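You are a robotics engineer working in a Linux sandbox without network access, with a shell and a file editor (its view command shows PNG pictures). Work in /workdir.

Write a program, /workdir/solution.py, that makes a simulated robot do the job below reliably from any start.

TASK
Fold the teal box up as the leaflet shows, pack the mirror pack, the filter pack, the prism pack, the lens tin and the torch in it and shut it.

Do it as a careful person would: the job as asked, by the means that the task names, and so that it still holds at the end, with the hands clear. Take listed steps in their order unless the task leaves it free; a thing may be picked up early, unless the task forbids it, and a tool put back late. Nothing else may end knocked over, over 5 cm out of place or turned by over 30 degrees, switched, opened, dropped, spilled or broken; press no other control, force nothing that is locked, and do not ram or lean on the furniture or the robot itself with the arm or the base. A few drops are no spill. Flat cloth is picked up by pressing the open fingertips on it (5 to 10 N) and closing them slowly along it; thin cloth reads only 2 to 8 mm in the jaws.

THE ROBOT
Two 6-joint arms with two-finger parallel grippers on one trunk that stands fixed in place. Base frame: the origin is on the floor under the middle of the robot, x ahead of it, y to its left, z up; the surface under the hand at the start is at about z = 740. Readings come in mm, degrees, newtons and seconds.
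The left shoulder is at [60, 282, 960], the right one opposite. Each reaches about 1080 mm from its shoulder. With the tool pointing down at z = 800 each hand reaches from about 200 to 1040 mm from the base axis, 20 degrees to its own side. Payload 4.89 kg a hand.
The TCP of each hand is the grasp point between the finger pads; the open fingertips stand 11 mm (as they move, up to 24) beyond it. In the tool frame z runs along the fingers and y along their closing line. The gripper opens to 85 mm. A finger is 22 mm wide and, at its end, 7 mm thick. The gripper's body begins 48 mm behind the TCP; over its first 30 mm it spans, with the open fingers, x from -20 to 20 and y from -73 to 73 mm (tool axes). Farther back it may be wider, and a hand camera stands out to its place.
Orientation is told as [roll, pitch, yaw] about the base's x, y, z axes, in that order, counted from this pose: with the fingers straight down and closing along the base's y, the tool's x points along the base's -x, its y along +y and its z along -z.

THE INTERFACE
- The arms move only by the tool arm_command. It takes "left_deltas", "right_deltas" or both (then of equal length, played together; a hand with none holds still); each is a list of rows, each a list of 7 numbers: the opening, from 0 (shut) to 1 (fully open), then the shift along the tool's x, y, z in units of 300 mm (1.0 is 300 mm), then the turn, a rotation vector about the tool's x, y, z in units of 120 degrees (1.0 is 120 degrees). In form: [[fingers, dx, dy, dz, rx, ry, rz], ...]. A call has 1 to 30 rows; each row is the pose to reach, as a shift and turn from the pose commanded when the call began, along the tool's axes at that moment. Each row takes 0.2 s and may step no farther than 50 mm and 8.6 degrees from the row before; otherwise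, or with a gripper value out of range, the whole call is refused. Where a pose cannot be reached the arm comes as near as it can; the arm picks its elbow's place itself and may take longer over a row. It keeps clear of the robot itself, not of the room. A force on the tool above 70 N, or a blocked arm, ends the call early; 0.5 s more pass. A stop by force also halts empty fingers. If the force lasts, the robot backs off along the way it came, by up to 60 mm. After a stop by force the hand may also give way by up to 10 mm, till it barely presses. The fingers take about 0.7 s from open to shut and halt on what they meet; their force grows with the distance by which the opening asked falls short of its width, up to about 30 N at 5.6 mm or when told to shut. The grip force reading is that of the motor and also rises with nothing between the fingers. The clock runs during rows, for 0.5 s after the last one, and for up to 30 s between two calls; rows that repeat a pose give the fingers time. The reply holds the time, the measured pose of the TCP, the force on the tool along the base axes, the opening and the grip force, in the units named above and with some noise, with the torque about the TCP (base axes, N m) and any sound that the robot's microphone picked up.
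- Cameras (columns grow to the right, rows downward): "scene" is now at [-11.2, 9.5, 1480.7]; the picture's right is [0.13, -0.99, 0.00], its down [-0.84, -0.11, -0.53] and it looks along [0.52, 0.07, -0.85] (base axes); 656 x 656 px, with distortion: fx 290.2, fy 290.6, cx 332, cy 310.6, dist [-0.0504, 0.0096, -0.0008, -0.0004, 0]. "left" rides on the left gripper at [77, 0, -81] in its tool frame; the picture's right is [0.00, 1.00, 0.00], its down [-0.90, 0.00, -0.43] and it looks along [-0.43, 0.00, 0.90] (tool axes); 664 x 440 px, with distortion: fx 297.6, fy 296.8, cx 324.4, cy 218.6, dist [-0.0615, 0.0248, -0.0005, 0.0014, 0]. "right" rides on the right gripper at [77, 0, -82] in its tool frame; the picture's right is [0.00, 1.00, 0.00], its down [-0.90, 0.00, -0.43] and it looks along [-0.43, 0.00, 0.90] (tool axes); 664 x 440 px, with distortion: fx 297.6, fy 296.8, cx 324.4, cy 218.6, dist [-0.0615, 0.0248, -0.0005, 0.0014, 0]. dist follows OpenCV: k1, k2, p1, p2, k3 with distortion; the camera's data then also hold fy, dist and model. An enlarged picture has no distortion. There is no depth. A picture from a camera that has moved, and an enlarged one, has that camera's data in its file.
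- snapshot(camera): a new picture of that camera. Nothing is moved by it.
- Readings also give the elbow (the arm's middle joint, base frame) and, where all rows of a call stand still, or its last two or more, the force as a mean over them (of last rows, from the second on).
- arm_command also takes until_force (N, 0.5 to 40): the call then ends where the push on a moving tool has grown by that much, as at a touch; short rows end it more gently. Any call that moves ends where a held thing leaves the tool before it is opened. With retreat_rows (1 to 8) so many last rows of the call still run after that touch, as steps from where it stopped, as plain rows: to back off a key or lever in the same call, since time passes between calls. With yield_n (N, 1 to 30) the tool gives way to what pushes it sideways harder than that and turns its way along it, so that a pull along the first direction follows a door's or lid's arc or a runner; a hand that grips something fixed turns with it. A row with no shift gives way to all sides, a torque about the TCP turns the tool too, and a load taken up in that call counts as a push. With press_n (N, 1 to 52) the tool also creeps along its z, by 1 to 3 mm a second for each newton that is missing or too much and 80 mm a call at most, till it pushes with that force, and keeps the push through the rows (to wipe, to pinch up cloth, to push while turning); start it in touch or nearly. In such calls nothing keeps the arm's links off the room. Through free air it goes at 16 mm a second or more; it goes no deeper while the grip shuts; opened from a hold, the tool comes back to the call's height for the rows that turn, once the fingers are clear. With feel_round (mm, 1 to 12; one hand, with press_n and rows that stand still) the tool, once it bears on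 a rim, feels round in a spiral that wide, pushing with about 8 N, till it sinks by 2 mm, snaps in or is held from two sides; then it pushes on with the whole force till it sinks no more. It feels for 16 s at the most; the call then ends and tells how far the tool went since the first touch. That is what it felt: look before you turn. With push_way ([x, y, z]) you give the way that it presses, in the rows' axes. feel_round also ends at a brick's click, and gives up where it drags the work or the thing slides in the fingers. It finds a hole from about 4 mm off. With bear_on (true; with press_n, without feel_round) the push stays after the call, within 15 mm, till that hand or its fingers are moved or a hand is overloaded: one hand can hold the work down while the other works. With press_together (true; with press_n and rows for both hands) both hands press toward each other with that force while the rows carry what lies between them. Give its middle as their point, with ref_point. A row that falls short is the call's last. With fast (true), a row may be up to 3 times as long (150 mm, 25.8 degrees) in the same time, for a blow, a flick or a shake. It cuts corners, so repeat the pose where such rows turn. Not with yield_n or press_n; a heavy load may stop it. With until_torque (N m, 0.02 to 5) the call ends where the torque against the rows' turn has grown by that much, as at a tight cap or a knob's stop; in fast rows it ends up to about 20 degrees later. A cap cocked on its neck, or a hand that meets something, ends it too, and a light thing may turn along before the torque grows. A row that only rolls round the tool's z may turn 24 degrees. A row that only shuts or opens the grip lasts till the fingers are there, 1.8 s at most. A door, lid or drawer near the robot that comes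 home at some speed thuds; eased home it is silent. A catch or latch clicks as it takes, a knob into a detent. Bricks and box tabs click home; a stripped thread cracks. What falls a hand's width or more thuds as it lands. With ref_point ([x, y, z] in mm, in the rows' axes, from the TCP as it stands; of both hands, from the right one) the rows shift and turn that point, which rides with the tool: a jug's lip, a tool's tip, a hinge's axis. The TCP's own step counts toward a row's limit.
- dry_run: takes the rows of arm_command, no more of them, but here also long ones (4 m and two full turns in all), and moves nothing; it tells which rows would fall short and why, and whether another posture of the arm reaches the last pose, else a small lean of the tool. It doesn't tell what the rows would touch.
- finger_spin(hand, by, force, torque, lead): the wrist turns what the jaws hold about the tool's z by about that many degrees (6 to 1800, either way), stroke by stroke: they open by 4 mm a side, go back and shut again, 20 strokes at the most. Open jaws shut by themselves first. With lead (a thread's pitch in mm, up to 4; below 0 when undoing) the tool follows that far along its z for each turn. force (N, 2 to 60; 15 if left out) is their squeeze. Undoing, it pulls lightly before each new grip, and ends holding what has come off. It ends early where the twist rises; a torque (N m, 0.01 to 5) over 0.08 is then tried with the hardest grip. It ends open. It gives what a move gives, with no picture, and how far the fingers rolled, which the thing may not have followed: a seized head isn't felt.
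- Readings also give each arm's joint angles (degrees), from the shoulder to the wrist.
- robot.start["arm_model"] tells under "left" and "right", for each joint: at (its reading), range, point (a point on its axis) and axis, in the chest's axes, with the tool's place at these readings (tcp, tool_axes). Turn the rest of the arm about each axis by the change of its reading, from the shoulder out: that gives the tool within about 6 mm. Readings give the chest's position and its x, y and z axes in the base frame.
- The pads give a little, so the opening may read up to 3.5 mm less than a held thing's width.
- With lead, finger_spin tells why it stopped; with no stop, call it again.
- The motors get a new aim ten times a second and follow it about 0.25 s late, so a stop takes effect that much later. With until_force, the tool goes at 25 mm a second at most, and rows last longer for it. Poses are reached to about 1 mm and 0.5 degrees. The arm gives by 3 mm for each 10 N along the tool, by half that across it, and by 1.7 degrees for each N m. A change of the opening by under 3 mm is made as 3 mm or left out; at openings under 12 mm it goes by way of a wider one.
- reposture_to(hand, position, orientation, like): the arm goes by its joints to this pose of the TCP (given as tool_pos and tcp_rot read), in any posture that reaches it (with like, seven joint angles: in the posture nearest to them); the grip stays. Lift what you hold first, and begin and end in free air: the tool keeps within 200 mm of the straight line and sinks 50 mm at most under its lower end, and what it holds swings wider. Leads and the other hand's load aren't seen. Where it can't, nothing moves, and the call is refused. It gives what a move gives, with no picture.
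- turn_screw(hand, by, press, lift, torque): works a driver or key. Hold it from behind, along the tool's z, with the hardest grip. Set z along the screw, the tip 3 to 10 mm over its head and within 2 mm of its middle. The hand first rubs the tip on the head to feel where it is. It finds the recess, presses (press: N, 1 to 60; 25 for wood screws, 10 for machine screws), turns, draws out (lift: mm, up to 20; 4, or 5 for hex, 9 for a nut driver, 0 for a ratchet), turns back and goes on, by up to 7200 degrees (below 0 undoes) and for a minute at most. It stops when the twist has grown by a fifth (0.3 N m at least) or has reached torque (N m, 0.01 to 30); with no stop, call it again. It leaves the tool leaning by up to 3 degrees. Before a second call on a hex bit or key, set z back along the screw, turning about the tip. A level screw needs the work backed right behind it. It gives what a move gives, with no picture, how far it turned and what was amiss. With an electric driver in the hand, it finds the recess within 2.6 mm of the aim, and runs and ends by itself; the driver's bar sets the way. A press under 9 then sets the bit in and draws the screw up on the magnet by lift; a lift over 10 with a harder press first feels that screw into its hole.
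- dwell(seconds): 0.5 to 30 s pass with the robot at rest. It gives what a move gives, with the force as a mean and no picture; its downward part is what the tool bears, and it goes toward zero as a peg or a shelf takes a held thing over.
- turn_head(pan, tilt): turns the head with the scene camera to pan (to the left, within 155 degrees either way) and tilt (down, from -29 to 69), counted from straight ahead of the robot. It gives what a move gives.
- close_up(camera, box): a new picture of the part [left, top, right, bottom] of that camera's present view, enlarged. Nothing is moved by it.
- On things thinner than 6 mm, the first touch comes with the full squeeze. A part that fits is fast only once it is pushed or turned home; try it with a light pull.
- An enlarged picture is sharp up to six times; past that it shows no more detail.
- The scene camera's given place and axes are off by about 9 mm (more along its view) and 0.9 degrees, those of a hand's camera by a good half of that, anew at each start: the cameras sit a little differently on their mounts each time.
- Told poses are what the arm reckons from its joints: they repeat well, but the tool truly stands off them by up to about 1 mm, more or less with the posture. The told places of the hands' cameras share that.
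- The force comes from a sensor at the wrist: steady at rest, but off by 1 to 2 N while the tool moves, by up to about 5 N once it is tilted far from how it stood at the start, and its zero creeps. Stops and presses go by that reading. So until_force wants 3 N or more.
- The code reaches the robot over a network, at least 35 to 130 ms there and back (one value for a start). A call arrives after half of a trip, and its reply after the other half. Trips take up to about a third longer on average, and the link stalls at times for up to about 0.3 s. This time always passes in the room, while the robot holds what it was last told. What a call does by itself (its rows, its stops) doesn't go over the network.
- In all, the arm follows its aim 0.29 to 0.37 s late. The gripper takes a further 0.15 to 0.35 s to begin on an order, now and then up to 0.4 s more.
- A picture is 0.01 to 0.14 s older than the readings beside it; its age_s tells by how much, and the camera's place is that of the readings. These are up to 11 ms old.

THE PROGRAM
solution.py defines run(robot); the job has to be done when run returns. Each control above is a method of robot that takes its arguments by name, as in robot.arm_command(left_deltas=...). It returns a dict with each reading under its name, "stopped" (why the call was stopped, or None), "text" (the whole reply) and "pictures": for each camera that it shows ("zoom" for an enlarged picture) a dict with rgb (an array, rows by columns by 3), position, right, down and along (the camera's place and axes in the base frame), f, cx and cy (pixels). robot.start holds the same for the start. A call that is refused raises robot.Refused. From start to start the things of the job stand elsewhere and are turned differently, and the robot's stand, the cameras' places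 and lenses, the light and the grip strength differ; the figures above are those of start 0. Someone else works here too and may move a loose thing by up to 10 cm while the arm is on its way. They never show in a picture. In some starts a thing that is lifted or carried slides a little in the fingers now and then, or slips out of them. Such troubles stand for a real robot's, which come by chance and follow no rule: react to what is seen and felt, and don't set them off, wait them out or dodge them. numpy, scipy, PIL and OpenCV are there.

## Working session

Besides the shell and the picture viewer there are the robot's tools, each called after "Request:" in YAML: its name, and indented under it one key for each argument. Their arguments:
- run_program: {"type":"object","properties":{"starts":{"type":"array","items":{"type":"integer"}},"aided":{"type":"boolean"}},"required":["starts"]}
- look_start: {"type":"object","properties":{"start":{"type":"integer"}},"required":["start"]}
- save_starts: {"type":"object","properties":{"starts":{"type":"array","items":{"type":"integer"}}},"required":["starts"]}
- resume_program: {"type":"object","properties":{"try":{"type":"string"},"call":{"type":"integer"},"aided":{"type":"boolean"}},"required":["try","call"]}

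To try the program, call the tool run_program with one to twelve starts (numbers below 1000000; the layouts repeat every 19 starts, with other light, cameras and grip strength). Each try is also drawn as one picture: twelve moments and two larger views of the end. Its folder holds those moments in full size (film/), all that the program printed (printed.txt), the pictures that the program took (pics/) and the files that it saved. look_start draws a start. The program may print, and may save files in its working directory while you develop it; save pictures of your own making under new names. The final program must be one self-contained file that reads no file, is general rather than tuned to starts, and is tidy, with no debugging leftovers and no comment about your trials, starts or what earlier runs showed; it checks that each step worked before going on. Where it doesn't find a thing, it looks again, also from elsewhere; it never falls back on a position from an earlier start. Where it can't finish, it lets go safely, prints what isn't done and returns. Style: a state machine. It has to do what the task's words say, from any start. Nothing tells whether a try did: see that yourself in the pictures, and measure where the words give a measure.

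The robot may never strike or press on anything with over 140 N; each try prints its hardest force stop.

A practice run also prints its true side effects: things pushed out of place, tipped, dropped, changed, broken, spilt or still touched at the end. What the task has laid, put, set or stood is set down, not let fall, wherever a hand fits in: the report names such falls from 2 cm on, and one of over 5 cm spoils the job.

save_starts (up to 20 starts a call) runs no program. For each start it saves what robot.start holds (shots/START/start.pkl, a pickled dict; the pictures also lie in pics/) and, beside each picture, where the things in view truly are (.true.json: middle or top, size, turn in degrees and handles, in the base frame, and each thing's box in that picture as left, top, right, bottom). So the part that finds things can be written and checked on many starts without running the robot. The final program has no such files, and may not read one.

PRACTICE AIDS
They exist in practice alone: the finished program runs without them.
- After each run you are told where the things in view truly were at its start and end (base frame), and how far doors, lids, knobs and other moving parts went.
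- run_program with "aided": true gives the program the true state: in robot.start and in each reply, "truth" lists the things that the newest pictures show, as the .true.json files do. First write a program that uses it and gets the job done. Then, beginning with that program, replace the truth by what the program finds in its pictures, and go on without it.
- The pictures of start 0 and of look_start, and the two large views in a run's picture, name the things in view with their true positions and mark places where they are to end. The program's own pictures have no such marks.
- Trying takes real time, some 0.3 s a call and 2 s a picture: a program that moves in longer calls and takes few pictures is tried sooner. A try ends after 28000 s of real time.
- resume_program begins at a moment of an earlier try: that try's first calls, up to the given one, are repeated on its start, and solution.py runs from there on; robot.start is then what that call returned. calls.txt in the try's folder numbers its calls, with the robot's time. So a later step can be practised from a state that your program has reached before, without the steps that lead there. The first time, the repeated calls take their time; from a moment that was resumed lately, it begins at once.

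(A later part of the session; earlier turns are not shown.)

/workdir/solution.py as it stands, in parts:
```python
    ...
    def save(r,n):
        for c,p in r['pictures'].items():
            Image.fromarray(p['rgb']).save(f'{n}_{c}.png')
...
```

View /tmp/m.png

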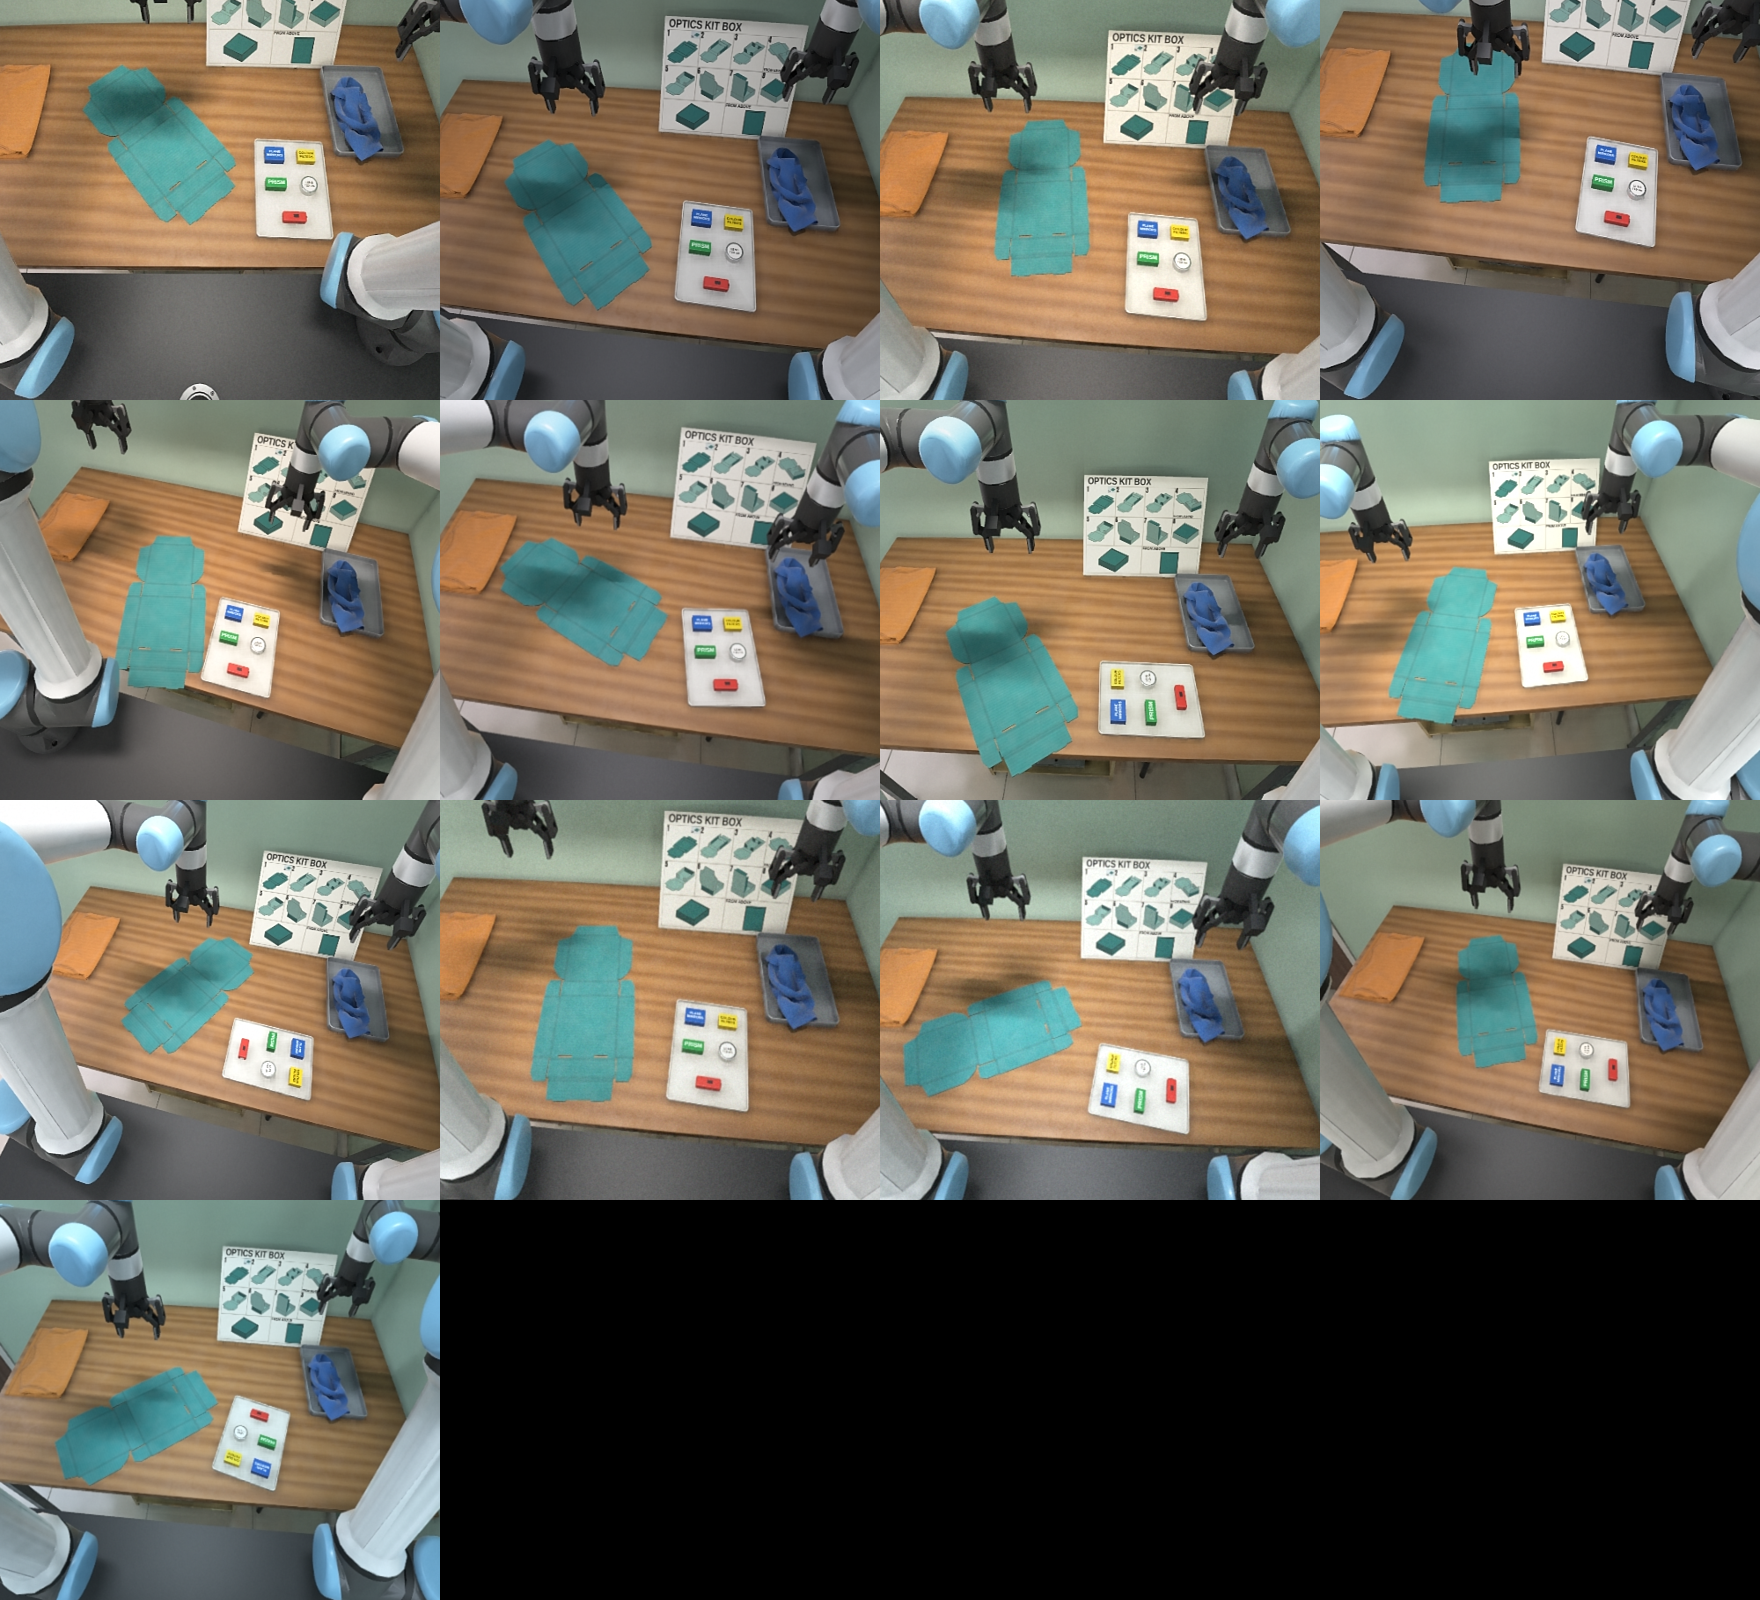

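Request:
run_program:
  starts: [1]
  aided: true

```text
start 1: the program ran to its end; ended at 0 s after 4 calls; force stops 0; side effects: none; picture: runs/002_start1/film.png
truly, at the start (base frame, mm): teal box middle [392.0, 234.0, 741.0], turned -74.0 degrees; mirror pack middle [473.0, -91.0, 753.0], turned -82.0 degrees; teal box inside top [393.0, 234.0, 743.0], turned -74.0 degrees; filter pack middle [486.0, -180.0, 752.0], turned -82.0 degrees; prism pack middle [389.0, -104.0, 755.0], turned -82.0 degrees; lens tin middle [402.0, -193.0, 753.0], turned -82.0 degrees; torch middle [311.0, -160.0, 753.0], turned -82.0 degrees; teal box right lid wing middle [640.0, 200.0, 741.0], turned to 0.0 degrees (shut 90.0, open 0.0); teal box right back ear middle [533.0, 159.0, 741.0], turned to 0.0 degrees (shut 90.0, open 0.0); teal box lid middle [609.0, 296.0, 741.0], turned to 0.0 degrees (shut 90.0, open 0.0); teal box back wall middle [503.0, 266.0, 741.0], turned to -0.0 degrees (shut 90.0, open 0.0); teal box lid flap middle [711.0, 325.0, 741.0], turned to 0.0 degrees (shut 90.0, open 0.0); blue cloth middle [611.0, -358.0, 766.0], its own corners [[733.0, -355.0, 745.0], [625.0, -395.0, 745.0], [490.0, -385.0, 764.0], [623.0, -365.0, 792.0]], 20% lying open; teal box right side middle [422.0, 127.0, 741.0], turned to 0.0 degrees (shut 90.0, open 0.0); teal box left lid wing middle [585.0, 393.0, 741.0], turned to 0.0 degrees (shut 90.0, open 0.0); teal box left back ear middle [472.0, 372.0, 741.0], turned to 0.0 degrees (shut 90.0, open 0.0)
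truly, at the end (base frame, mm): teal box middle [392.0, 234.0, 741.0], turned -74.0 degrees; mirror pack middle [473.0, -91.0, 753.0], turned -82.0 degrees; teal box inside top [393.0, 234.0, 743.0], turned -74.0 degrees; filter pack middle [486.0, -180.0, 752.0], turned -82.0 degrees; prism pack middle [389.0, -104.0, 755.0], turned -82.0 degrees; lens tin middle [402.0, -193.0, 753.0], turned -82.0 degrees; torch middle [311.0, -160.0, 753.0], turned -82.0 degrees; teal box right lid wing middle [640.0, 200.0, 741.0], turned to 0.0 degrees (shut 90.0, open 0.0); teal box right back ear middle [533.0, 159.0, 741.0], turned to 0.0 degrees (shut 90.0, open 0.0); teal box lid middle [609.0, 296.0, 741.0], turned to 0.0 degrees (shut 90.0, open 0.0); teal box back wall middle [503.0, 266.0, 741.0], turned to -0.0 degrees (shut 90.0, open 0.0); teal box lid flap middle [711.0, 325.0, 741.0], turned to 0.0 degrees (shut 90.0, open 0.0); blue cloth middle [611.0, -358.0, 766.0], its own corners [[733.0, -355.0, 745.0], [625.0, -395.0, 745.0], [490.0, -385.0, 764.0], [623.0, -365.0, 792.0]], 20% lying open; teal box right side middle [422.0, 127.0, 741.0], turned to 0.0 degrees (shut 90.0, open 0.0); teal box left lid wing middle [585.0, 393.0, 741.0], turned to 0.0 degrees (shut 90.0, open 0.0); teal box left back ear middle [472.0, 372.0, 741.0], turned to 0.0 degrees (shut 90.0, open 0.0)
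truly, parts that move: teal box right lid wing turns from 90 (shut) to 0 (open) degrees: 0 at the start, 0 to 0 on the way, 0 at the end; teal box right back ear turns from 90 (shut) to 0 (open) degrees: 0 at the start, 0 to 0 on the way, 0 at the end; teal box lid turns from 90 (shut) to 0 (open) degrees: 0 at the start, 0 to 0 on the way, 0 at the end; teal box back wall turns from 90 (shut) to 0 (open) degrees: -0 at the start, -0 to -0 on the way, -0 at the end; teal box lid flap turns from 90 (shut) to 0 (open) degrees: 0 at the start, 0 to 0 on the way, 0 at the end; teal box right side turns from 90 (shut) to 0 (open) degrees: 0 at the start, 0 to 0 on the way, 0 at the end; teal box left lid wing turns from 90 (shut) to 0 (open) degrees: 0 at the start, 0 to 0 on the way, 0 at the end; teal box left back ear turns from 90 (shut) to 0 (open) degrees: 0 at the start, 0 to 0 on the way, 0 at the end
er pack', 'centre': [486.0, -180.0, 752.0], 'size': [50.0, 36.0, 17.0], 'yaw': -82.0, 'tilt': 0, 'foot_top_z': [744.0, 761.0]}, {'name': 'prism pack', 'centre': [389.0, -104.0, 755.0], 'size': [56.0, 26.0, 22.0], 'yaw': -82.0, 'tilt': 0, 'foot_top_z': [744.0, 766.0]}, {'name': 'lens tin', 'centre': [402.0, -193.0, 753.0], 'size': [46.0, 46.0, 19.0], 'yaw': -82.0, 'tilt': 0, 'foot_top_z': [744.0, 763.0]}, {'name': 'torch', 'centre': [311.0, -160.0, 753.0], 'size': [62.0, 26.0, 18.0], 'yaw': -82.0, 'tilt': 0, 'foot_top_z': [744.0, 762.0]}, {'name': 'teal box right lid wing', 'centre': [640.0, 200.0, 741.0], 'handles': [[654.0, 190.0, 741.0]], 'moves': 'turns', 'axis': [-0.96, -0.27, 0.0], 'pivot': [632.0, 217.0, 741.0], 'now': 0.0, 'shut_open': [90.0, 0.0]}, {'name': 'teal box right back ear', 'centre': [533.0, 159.0, 741.0], 'handles': [[551.0, 169.0, 741.0]], 'moves': 'turns',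 'axis': [0.27, -0.96, 0.0], 'pivot': [507.0, 151.0, 741.0], 'now': 0.0, 'shut_open': [90.0, 0.0]}, {'name': 'teal box lid', 'centre': [609.0, 296.0, 741.0], 'moves': 'turns', 'axis': [0.27, -0.96, 0.0], 'pivot': [526.0, 272.0, 741.0], 'now': 0.0, 'shut_open': [90.0, 0.0]}, {'name': 'teal box back wall', 'centre': [503.0, 266.0, 741.0], 'moves': 'turns', 'axis': [0.27, -0.96, 0.0], 'pivot': [480.0, 259.0, 741.0], 'now': -0.0, 'shut_open': [90.0, 0.0]}, {'name': 'teal box lid flap', 'centre': [711.0, 325.0, 741.0], 'handles': [[723.0, 328.0, 741.0]], 'moves': 'turns', 'axis': [0.27, -0.96, 0.0], 'pivot': [692.0, 319.0, 741.0], 'now': 0.0, 'shut_open': [90.0, 0.0]}, {'name': 'blue cloth', 'centre': [611.0, -358.0, 766.0], 'corners': [[459.0, -349.0, 767.0], [490.0, -418.0, 765.0], [710.0, -400.0, 747.0], [686.0, -301.0, 755.0]], 'top_z': 801.0, 'own_corners': [[733.0, -355.0, 745.0], [625.0, -395.0, 745.0], [490.0, -385.0, 764.0], [623.0, -365.0, 792.0]], 'lies_open': 0.2}, {'name': 'teal box right side', 'centre': [422.0, 127.0, 741.0], 'moves': 'turns', 'axis': [-0.96, -0.27, 0.0], 'pivot': [415.0, 151.0, 741.0], 'now': 0.0, 'shut_open': [90.0, 0.0]}, {'name': 'teal box left lid wing', 'centre': [585.0, 393.0, 741.0], 'handles': [[592.0, 409.0, 741.0]], 'moves': 'turns', 'axis': [0.96, 0.27, 0.0], 'pivot': [587.0, 375.0, 741.0], 'now': 0.0, 'shut_open': [90.0, 0.0]}, {'name': 'teal box left back ear', 'centre': [472.0, 372.0, 741.0], 'handles': [[495.0, 368.0, 741.0]], 'moves': 'turns', 'axis': [0.27, -0.96, 0.0], 'pivot': [446.0, 365.0, 741.0], 'now': 0.0, 'shut_open': [90.0, 0.0]}]
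```

```bash
cd /workdir; ls -R runs/002_start1; cat runs/002_start1/printed.txt | cut -c1-600; cat runs/002_start1/calls.txt
```

```text
runs/002_start1:
calls.txt
film
film.png
pics
printed.txt
solution.py

runs/002_start1/film:
00_0s.png
01_0s.png
02_0s.png
03_0s.png
04_0s.png
05_0s.png
06_0s.png
07_0s.png
08_0s.png
09_0s.png
10_0s.png
11_0s.png

runs/002_start1/pics:
000_left.json
000_left.png
000_right.json
000_right.png
000_scene.json
000_scene.png
001_zoom.json
001_zoom.png
002_zoom.json
002_zoom.png
003_zoom.json
003_zoom.png
004_zoom.json
004_zoom.png
2.83 times; it has an f, cx and cy of its own
6.30 times; it has an f, cx and cy of its own
6.10 times; it has an f, cx and cy of its own
3.09 times; it has an f, cx and cy of its own
{'position': array([ -15.5,   14.9, 1477.6]), 'right': array([ 0.2066, -0.9784,  0.    ]), 'down': array([-0.8533, -0.1802, -0.4892]), 'along': array([ 0.4787,  0.101 , -0.8721]), 'f': 1171.4, 'cx': 475.5, 'cy': 439.4, 'age_s': 0.022, 'rgb': (656, 656, 3)}
['Refused', '__class__', '__delattr__', '__dict__', '__dir__', '__doc__', '__eq__', '__firstlineno__', '__format__', '__ge__', '__getattr__', '__getattribute__', '__getstate__', '__gt__', '__hash__', '__init__', '__init_subclass__', '__le__', '__lt__', '__module__', '__ne__', '__new__', '__reduce__', '__reduce_ex__', '__repr__', '__setattr__', '__sizeof__', '__static_attributes__', '__str__', '__subclasshook__', '__weakref__', '_answer', '_n', 'start']
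[{'name': 'teal box', 'centre': [392.0, 234.0, 741.0], 'size': [173.0, 183.0, 3.0], 'yaw': -74.0, 'tilt': 0, 'foot_top_z': [740.0, 743.0]}, {'name': 'mirror pack', 'centre': [473.0, -91.0, 753.0], 'size': [55.0, 40.0, 18.0], 'yaw': -82.0, 'tilt': 0, 'foot_top_z': [744.0, 762.0]}, {'name': 'teal box inside', 'top': [393.0, 234.0, 743.0], 'size': [146.0, 146.0], 'yaw': -74.0}, {'name': 'filter pack', 'centre': [486.0, -180.0, 752.0], 'size': [50.0, 36.0, 17.0], 'yaw': -82.0, 'tilt': 0, 'foot_top_z': [744.0, 761.0]}, {'name': 'prism pack', 'centre': [389.0, -104.0, 755.0], 'size': [56.0, 26.0, 22
1 0.1 s close_up
2 0.1 s close_up
3 0.2 s close_up
4 0.3 s close_up
```

View /workdir/runs/002_start1/pics/001_zoom.png

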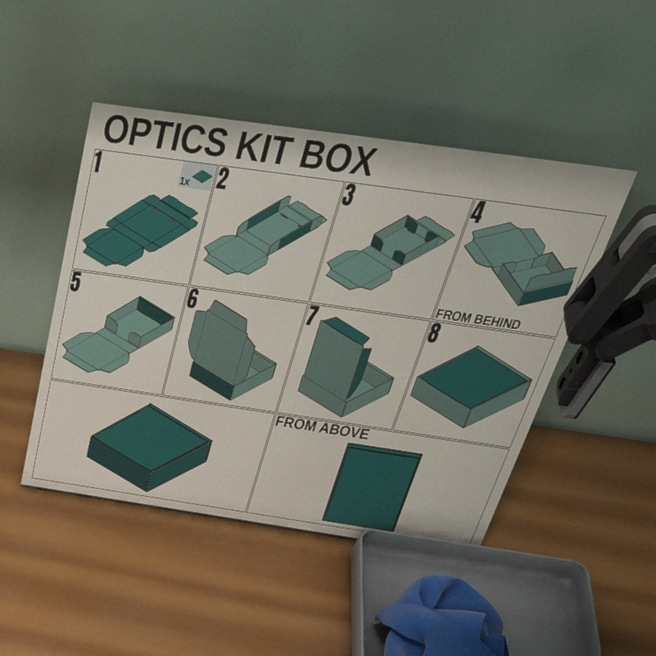

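View /workdir/runs/002_start1/pics/002_zoom.png

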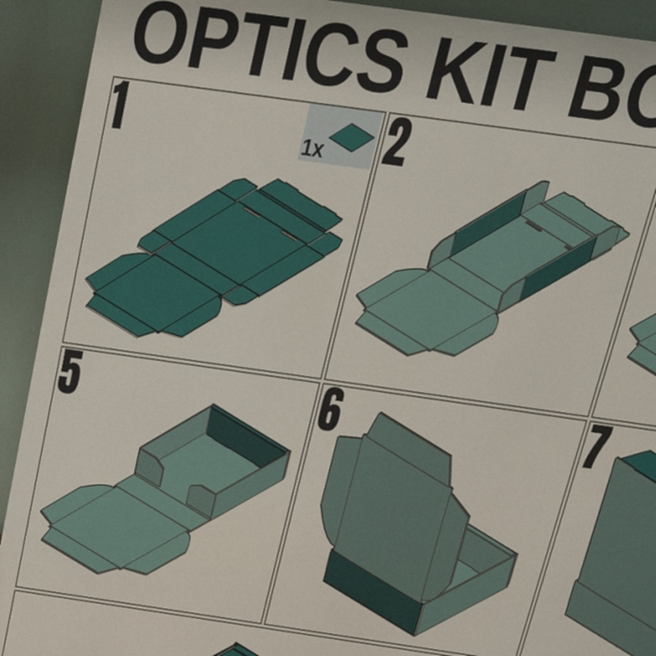

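View /workdir/runs/002_start1/pics/003_zoom.png

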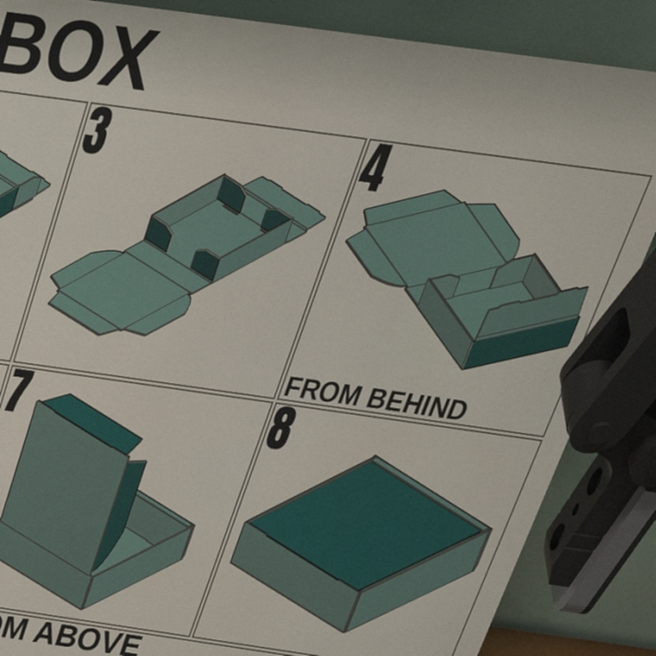

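View /workdir/runs/002_start1/pics/004_zoom.png

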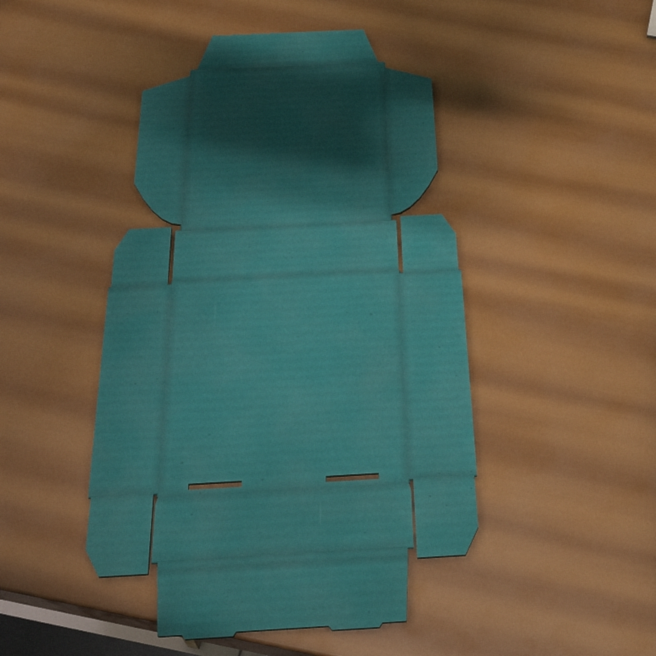

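View /workdir/runs/002_start1/film.png

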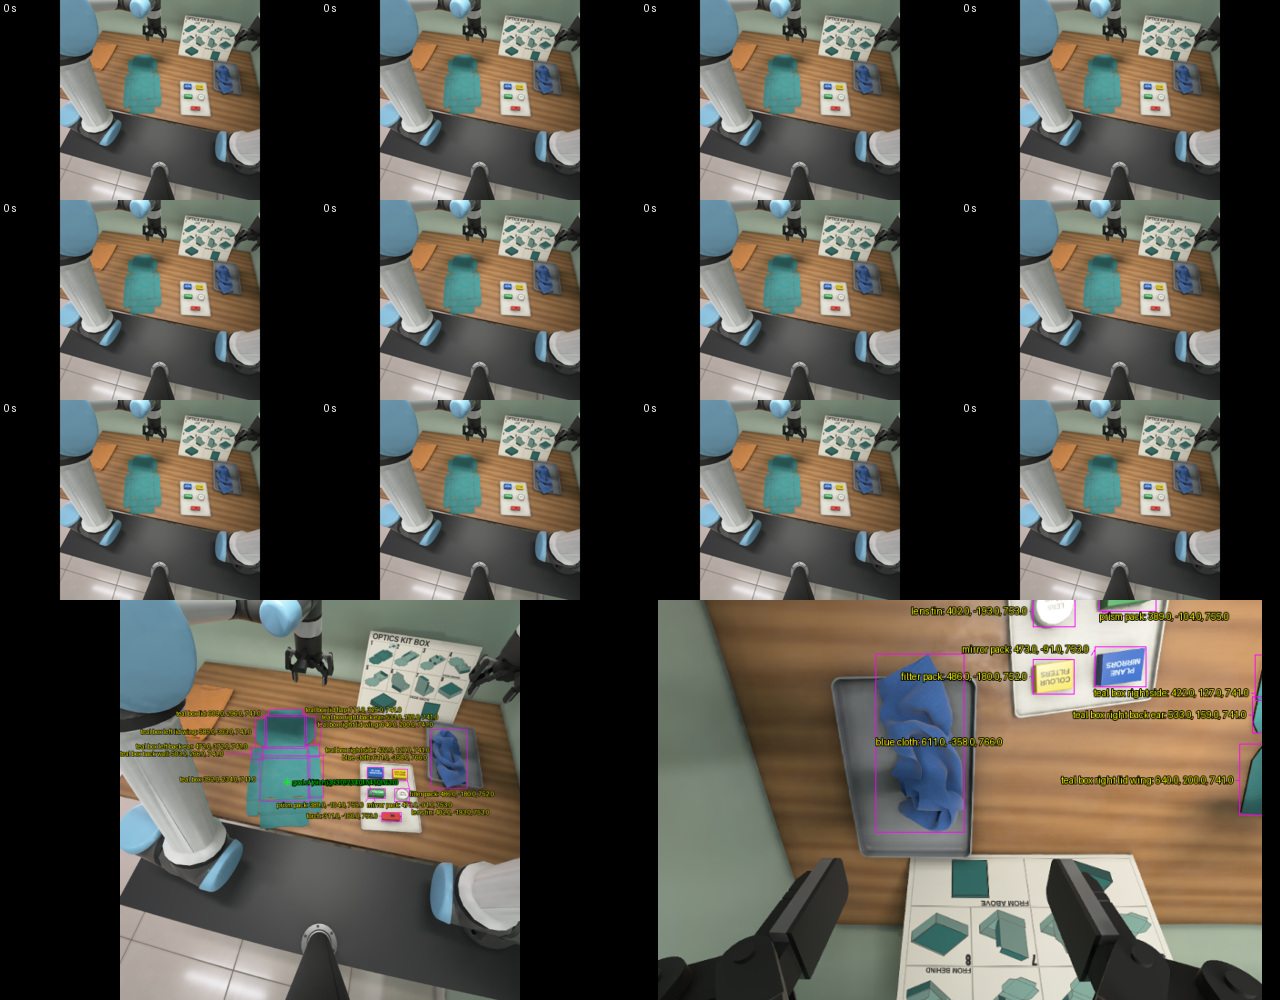

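```bash
cd /workdir; cat > /tmp/geo.py <<'E'
import json, numpy as np, collections
acc=collections.defaultdict(list)
for s in range(19):
    seen={}
    for c in ['scene','left','right']:
        d=json.load(open(f'shots/{s}/pics/000_{c}.true.json'))
        for t in d['things']: seen[t['name']]=t
    b=seen['teal box']; c=np.array(b['centre']); a=np.radians(b['yaw']+90)
    R=np.array([[np.cos(a),-np.sin(a),0],[np.sin(a),np.cos(a),0],[0,0,1]])
    for n,t in seen.items():
        if n.startswith('teal box ') and 'pivot' in t:
            h=t.get('handles',[[np.nan]*3])[0]
            acc[n].append(np.r_[R.T@(np.array(t['centre'])-c),R.T@(np.array(t['pivot'])-c),R.T@np.array(t['axis']),R.T@(np.array(h)-c),t['shut_open'],t['now']])
np.set_printoptions(precision=1,suppress=True,linewidth=200)
for n,v in sorted(acc.items()):
    m=np.mean(v,0); print(f'{n:28s}',len(v),'c',m[:3],'piv',m[3:6],'ax',m[6:9],'h',m[9:12],m[12:])
names=set()
for s in range(19):
    for c in ['scene','left','right']:
        d=json.load(open(f'shots/{s}/pics/000_{c}.true.json'))
        for t in d['things']: names.add(t['name'])
print(names)
E
python3 /tmp/geo.py; python3 - <<'E'
import pickle
for s in range(19):
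    d=pickle.load(open(f'/workdir/shots/{s}/start.pkl','rb'))
    p=d['pictures']
    print(s,d['left_tool_pos'],d['left_tcp_rot'],d['right_tool_pos'],d['right_tcp_rot'],d['chest position'],d['head pan, tilt'],p['scene']['f'],p['scene']['rgb'].shape,p['left']['f'],p['left']['rgb'].shape, d['chest axes'][0])
E
```

```text
teal box back wall           18 c [115.8   0.1   0. ] piv [91.6 -0.   0. ] ax [-0. -1.  0.] h [nan nan nan] [90.  0.  0.]
teal box front wall          5 c [-115.7   -0.1    0. ] piv [-91.6   0.    0. ] ax [-0.  1.  0.] h [nan nan nan] [90.  0.  0.]
teal box inner wall          2 c [-170.2   -1.1    0. ] piv [-146.1   -1.     0. ] ax [-0.  1.  0.] h [-185.4   -1.     0. ] [90.  0.  0.]
teal box left back ear       13 c [115.2 110.3   0. ] piv [ 88.4 111.    0. ] ax [-0. -1.  0.] h [136.  100.6   0. ] [90.  0.  0.]
teal box left front ear      1 c [-116.3  110.8    0. ] piv [-86.9 111.5   0. ] ax [0. 1. 0.] h [-138.9  101.4    0. ] [90.  0.  0.]
teal box left lid wing       12 c [229.6 100.4   0. ] piv [226.4  81.8   0. ] ax [ 1. -0.  0.] h [240.3 113.8   0. ] [90.  0.  0.]
teal box left side           10 c [  0.1 110.7   0. ] piv [-0.  86.5  0. ] ax [ 1. -0.  0.] h [nan nan nan] [90.  0.  0.]
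teal box lid                 15 c [226.2  -0.1   0. ] piv [139.6  -0.2   0. ] ax [-0. -1.  0.] h [nan nan nan] [90.  0.  0.]
teal box lid flap            7 c [332.3  -0.1   0. ] piv [312.5  -0.2   0. ] ax [-0. -1.  0.] h [344.7  -0.4   0. ] [90.  0.  0.]
teal box right back ear      16 c [ 115.3 -110.3    0. ] piv [  88.3 -111.2    0. ] ax [-0. -1.  0.] h [ 135.8 -106.1    0. ] [90.  0.  0.]
teal box right front ear     4 c [-116.9 -110.7    0. ] piv [ -87.8 -111.2    0. ] ax [-0.  1.  0.] h [-139.5 -106.3    0. ] [90.  0.  0.]
teal box right lid wing      10 c [ 229.5 -100.7    0. ] piv [226.3 -81.9   0. ] ax [-1.  0.  0.] h [ 240.4 -114.     0. ] [90.  0.  0.]
teal box right side          13 c [   0.1 -110.6    0. ] piv [  0.2 -86.5   0. ] ax [-1. -0.  0.] h [nan nan nan] [90.  0.  0.]
teal box wall top            4 c [-143.    -0.1    0. ] piv [-139.1   -0.4    0. ] ax [-0.  1.  0.] h [nan nan nan] [90.  0.  0.]
{'teal box back wall', 'teal box right side', 'prism pack', 'lens tin', 'teal box front wall', 'grey tray', 'teal box left back ear', 'teal box inner wall', 'teal box right front ear', 'teal box left front ear', 'filter pack', 'teal box inside', 'teal box right back ear', 'cream goods tray', 'teal box left side', 'mirror pack', 'torch', 'teal box wall top', 'kit box leaflet', 'teal box lid', 'blue cloth', 'teal box left lid wing', 'teal box lid flap', 'teal box right lid wing', 'teal box'}
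0 [653.0, 287.5, 1074.9] [0.0, 0.0, 0.0] [556.7, -221.8, 994.3] [0.0, 0.0, 0.0] [0.2, -0.1, 960.0] [7.2, 58.2] 290.2 (656, 656, 3) 297.6 (440, 664, 3) [1.0, 0.0, 0.0]
1 [620.7, 183.8, 992.8] [0.0, 0.0, 0.0] [558.5, -317.9, 1079.7] [0.0, 0.0, 0.0] [-0.0, -0.1, 960.0] [11.9, 60.7] 379.4 (656, 656, 3) 297.6 (440, 664, 3) [1.0, 0.0004, 0.0]
2 [668.9, 290.0, 975.1] [0.0, 0.0, 0.1] [591.1, -314.9, 1045.8] [0.0, 0.0, 0.0] [-0.2, -0.0, 960.0] [9.3, 59.0] 315.8 (656, 656, 3) 297.6 (440, 664, 3) [1.0, 0.0004, 0.0]
3 [621.6, 209.7, 1035.7] [0.0, 0.0, 0.0] [610.8, -332.2, 997.7] [0.0, 0.0, 0.0] [-0.0, -0.2, 960.1] [1.7, 68.8] 361.5 (656, 656, 3) 297.6 (440, 664, 3) [1.0, 0.0004, 0.0]
4 [615.5, 204.4, 1003.7] [0.0, 0.0, 0.0] [637.5, -396.9, 1080.1] [0.2, 0.0, 0.0] [-0.0, 0.0, 960.0] [5.0, 62.1] 302.1 (656, 656, 3) 297.6 (440, 664, 3) [1.0, 0.0, 0.0]
5 [539.2, 385.8, 1052.5] [0.0, 0.0, 0.0] [538.3, -158.8, 1034.3] [0.0, -0.1, -0.1] [-0.0, 0.1, 959.9] [19.3, 55.2] 290.8 (656, 656, 3) 297.6 (440, 664, 3) [1.0, 0.0, 0.0]
6 [603.5, 71.9, 1035.3] [0.0, 0.0, 0.1] [479.3, -438.6, 1063.4] [0.0, -0.1, 0.0] [0.1, 0.1, 960.1] [-0.1, 67.4] 344.8 (656, 656, 3) 297.6 (440, 664, 3) [1.0, 0.0004, 0.0]
7 [516.5, 218.1, 1034.0] [0.0, 0.0, 0.0] [627.3, -304.8, 1016.4] [0.0, 0.0, 0.0] [-0.2, -0.0, 960.1] [5.2, 57.8] 342.3 (656, 656, 3) 297.6 (440, 664, 3) [1.0, 0.0, 0.0]
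8 [596.4, 236.9, 1013.9] [0.0, 0.0, 0.0] [584.1, -248.0, 1040.3] [0.0, 0.0, 0.0] [-0.1, -0.0, 960.1] [4.1, 57.8] 349.3 (656, 656, 3) 297.6 (440, 664, 3) [1.0, 0.0, 0.0]
9 [545.4, 129.4, 977.8] [0.0, 0.0, 0.0] [624.4, -356.6, 992.8] [0.0, 0.0, 0.0] [0.0, 0.1, 960.2] [4.9, 65.1] 358.3 (656, 656, 3) 297.6 (440, 664, 3) [1.0, 0.0, 0.0]
10 [649.8, 461.5, 1079.7] [0.0, 0.0, -0.1] [643.7, -62.4, 972.2] [0.0, 0.0, 0.0] [-0.1, -0.1, 959.9] [15.1, 59.3] 303.9 (656, 656, 3) 297.6 (440, 664, 3) [1.0, 0.0, 0.0]
11 [596.2, 181.9, 977.2] [0.0, 0.0, 0.0] [543.4, -285.7, 990.5] [0.0, 0.0, 0.0] [-0.2, -0.0, 960.0] [5.8, 56.8] 348.9 (656, 656, 3) 297.6 (440, 664, 3) [1.0, 0.0, 0.0]
12 [591.2, 198.9, 1064.7] [0.0, 0.0, 0.0] [641.1, -356.6, 1028.2] [-0.2, 0.0, 0.1] [0.2, 0.0, 959.8] [2.1, 48.2] 355.1 (656, 656, 3) 297.6 (440, 664, 3) [1.0, 0.0004, 0.0]
13 [610.2, 321.1, 990.1] [0.0, 0.0, 0.0] [620.1, -278.9, 1032.0] [0.0, 0.0, 0.0] [0.1, 0.0, 960.1] [-3.9, 53.2] 312.4 (656, 656, 3) 297.6 (440, 664, 3) [1.0, 0.0, 0.0]
14 [594.2, 193.5, 1009.1] [0.0, 0.0, 0.0] [569.5, -274.8, 1061.3] [0.0, 0.0, 0.0] [0.1, 0.0, 960.0] [13.1, 58.2] 296.3 (656, 656, 3) 297.6 (440, 664, 3) [1.0, 0.0, 0.0]
15 [624.8, 330.3, 1075.1] [0.0, 0.0, 0.0] [623.6, -282.5, 1015.9] [0.0, 0.0, 0.0] [-0.1, 0.0, 960.1] [4.2, 57.8] 354.7 (656, 656, 3) 297.6 (440, 664, 3) [1.0, 0.0, 0.0]
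16 [607.9, 234.9, 1034.3] [0.0, 0.0, 0.0] [487.0, -277.4, 1077.8] [0.0, 0.0, 0.0] [0.1, 0.1, 960.1] [2.0, 55.4] 317.1 (656, 656, 3) 297.6 (440, 664, 3) [1.0, 0.0, 0.0]
17 [590.3, 211.7, 1066.3] [0.0, 0.0, 0.0] [703.5, -258.2, 980.0] [0.0, 0.0, 0.0] [-0.0, -0.1, 960.0] [8.6, 57.1] 286.1 (656, 656, 3) 297.6 (440, 664, 3) [1.0, 0.0, 0.0]
18 [521.1, 207.2, 1033.8] [0.0, 0.0, 0.0] [697.2, -352.3, 1003.4] [-0.1, 0.0, 0.1] [-0.1, 0.0, 960.1] [3.9, 57.5] 298.9 (656, 656, 3) 297.6 (440, 664, 3) [1.0, 0.0004, 0.0]
```

```bash
cd /workdir; mkdir -p dev; cat > dev/rect.py <<'E'
import json, numpy as np, cv2
from PIL import Image
def load(p):
    d=json.load(open(p+'.json')); d['rgb']=np.array(Image.open(p+'.png').convert('RGB')); return d
def proj(c,P):
    P=np.asarray(P,float); v=P-np.array(c['position'])
    z=v@np.array(c['along']); x=v@np.array(c['right'])/z; y=v@np.array(c['down'])/z
    if 'dist' in c:
        k1,k2,p1,p2,k3=c['dist']; r2=x*x+y*y; g=1+k1*r2+k2*r2*r2+k3*r2**3
        x,y=x*g+2*p1*x*y+p2*(r2+2*x*x), y*g+p1*(r2+2*y*y)+2*p2*x*y
    return np.stack([c['f']*x+c['cx'],c.get('fy',c['f'])*y+c['cy']],-1)
def rect(c,cen,ang,xr,yr,z,s):
    a=np.radians(ang); u=np.arange(xr[0],xr[1],1/s); v=np.arange(yr[1],yr[0],-1/s)
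    U,V=np.meshgrid(u,v)
    P=np.stack([cen[0]+np.cos(a)*U-np.sin(a)*V,cen[1]+np.sin(a)*U+np.cos(a)*V,U*0+z],-1)
    q=proj(c,P).astype(np.float32)
    return cv2.remap(c['rgb'],q[...,0],q[...,1],cv2.INTER_CUBIC)
if __name__=='__main__':
    c=load('runs/002_start1/pics/004_zoom')
    im=rect(c,(392,234),16,(-230,380),(-160,160),743,3)
    for x in range(-200,380,50): cv2.line(im,((x+230)*3,0),((x+230)*3,12),(255,255,255)); cv2.putText(im,str(x),((x+230)*3,26),0,0.5,(255,255,255))
    for y in range(-150,160,50): cv2.line(im,(0,(160-y)*3),(12,(160-y)*3),(255,255,255)); cv2.putText(im,str(y),(14,(160-y)*3),0,0.5,(255,255,255))
    Image.fromarray(im).save('/tmp/r.png')
E
python3 dev/rect.py
```

```text
(no output)
```

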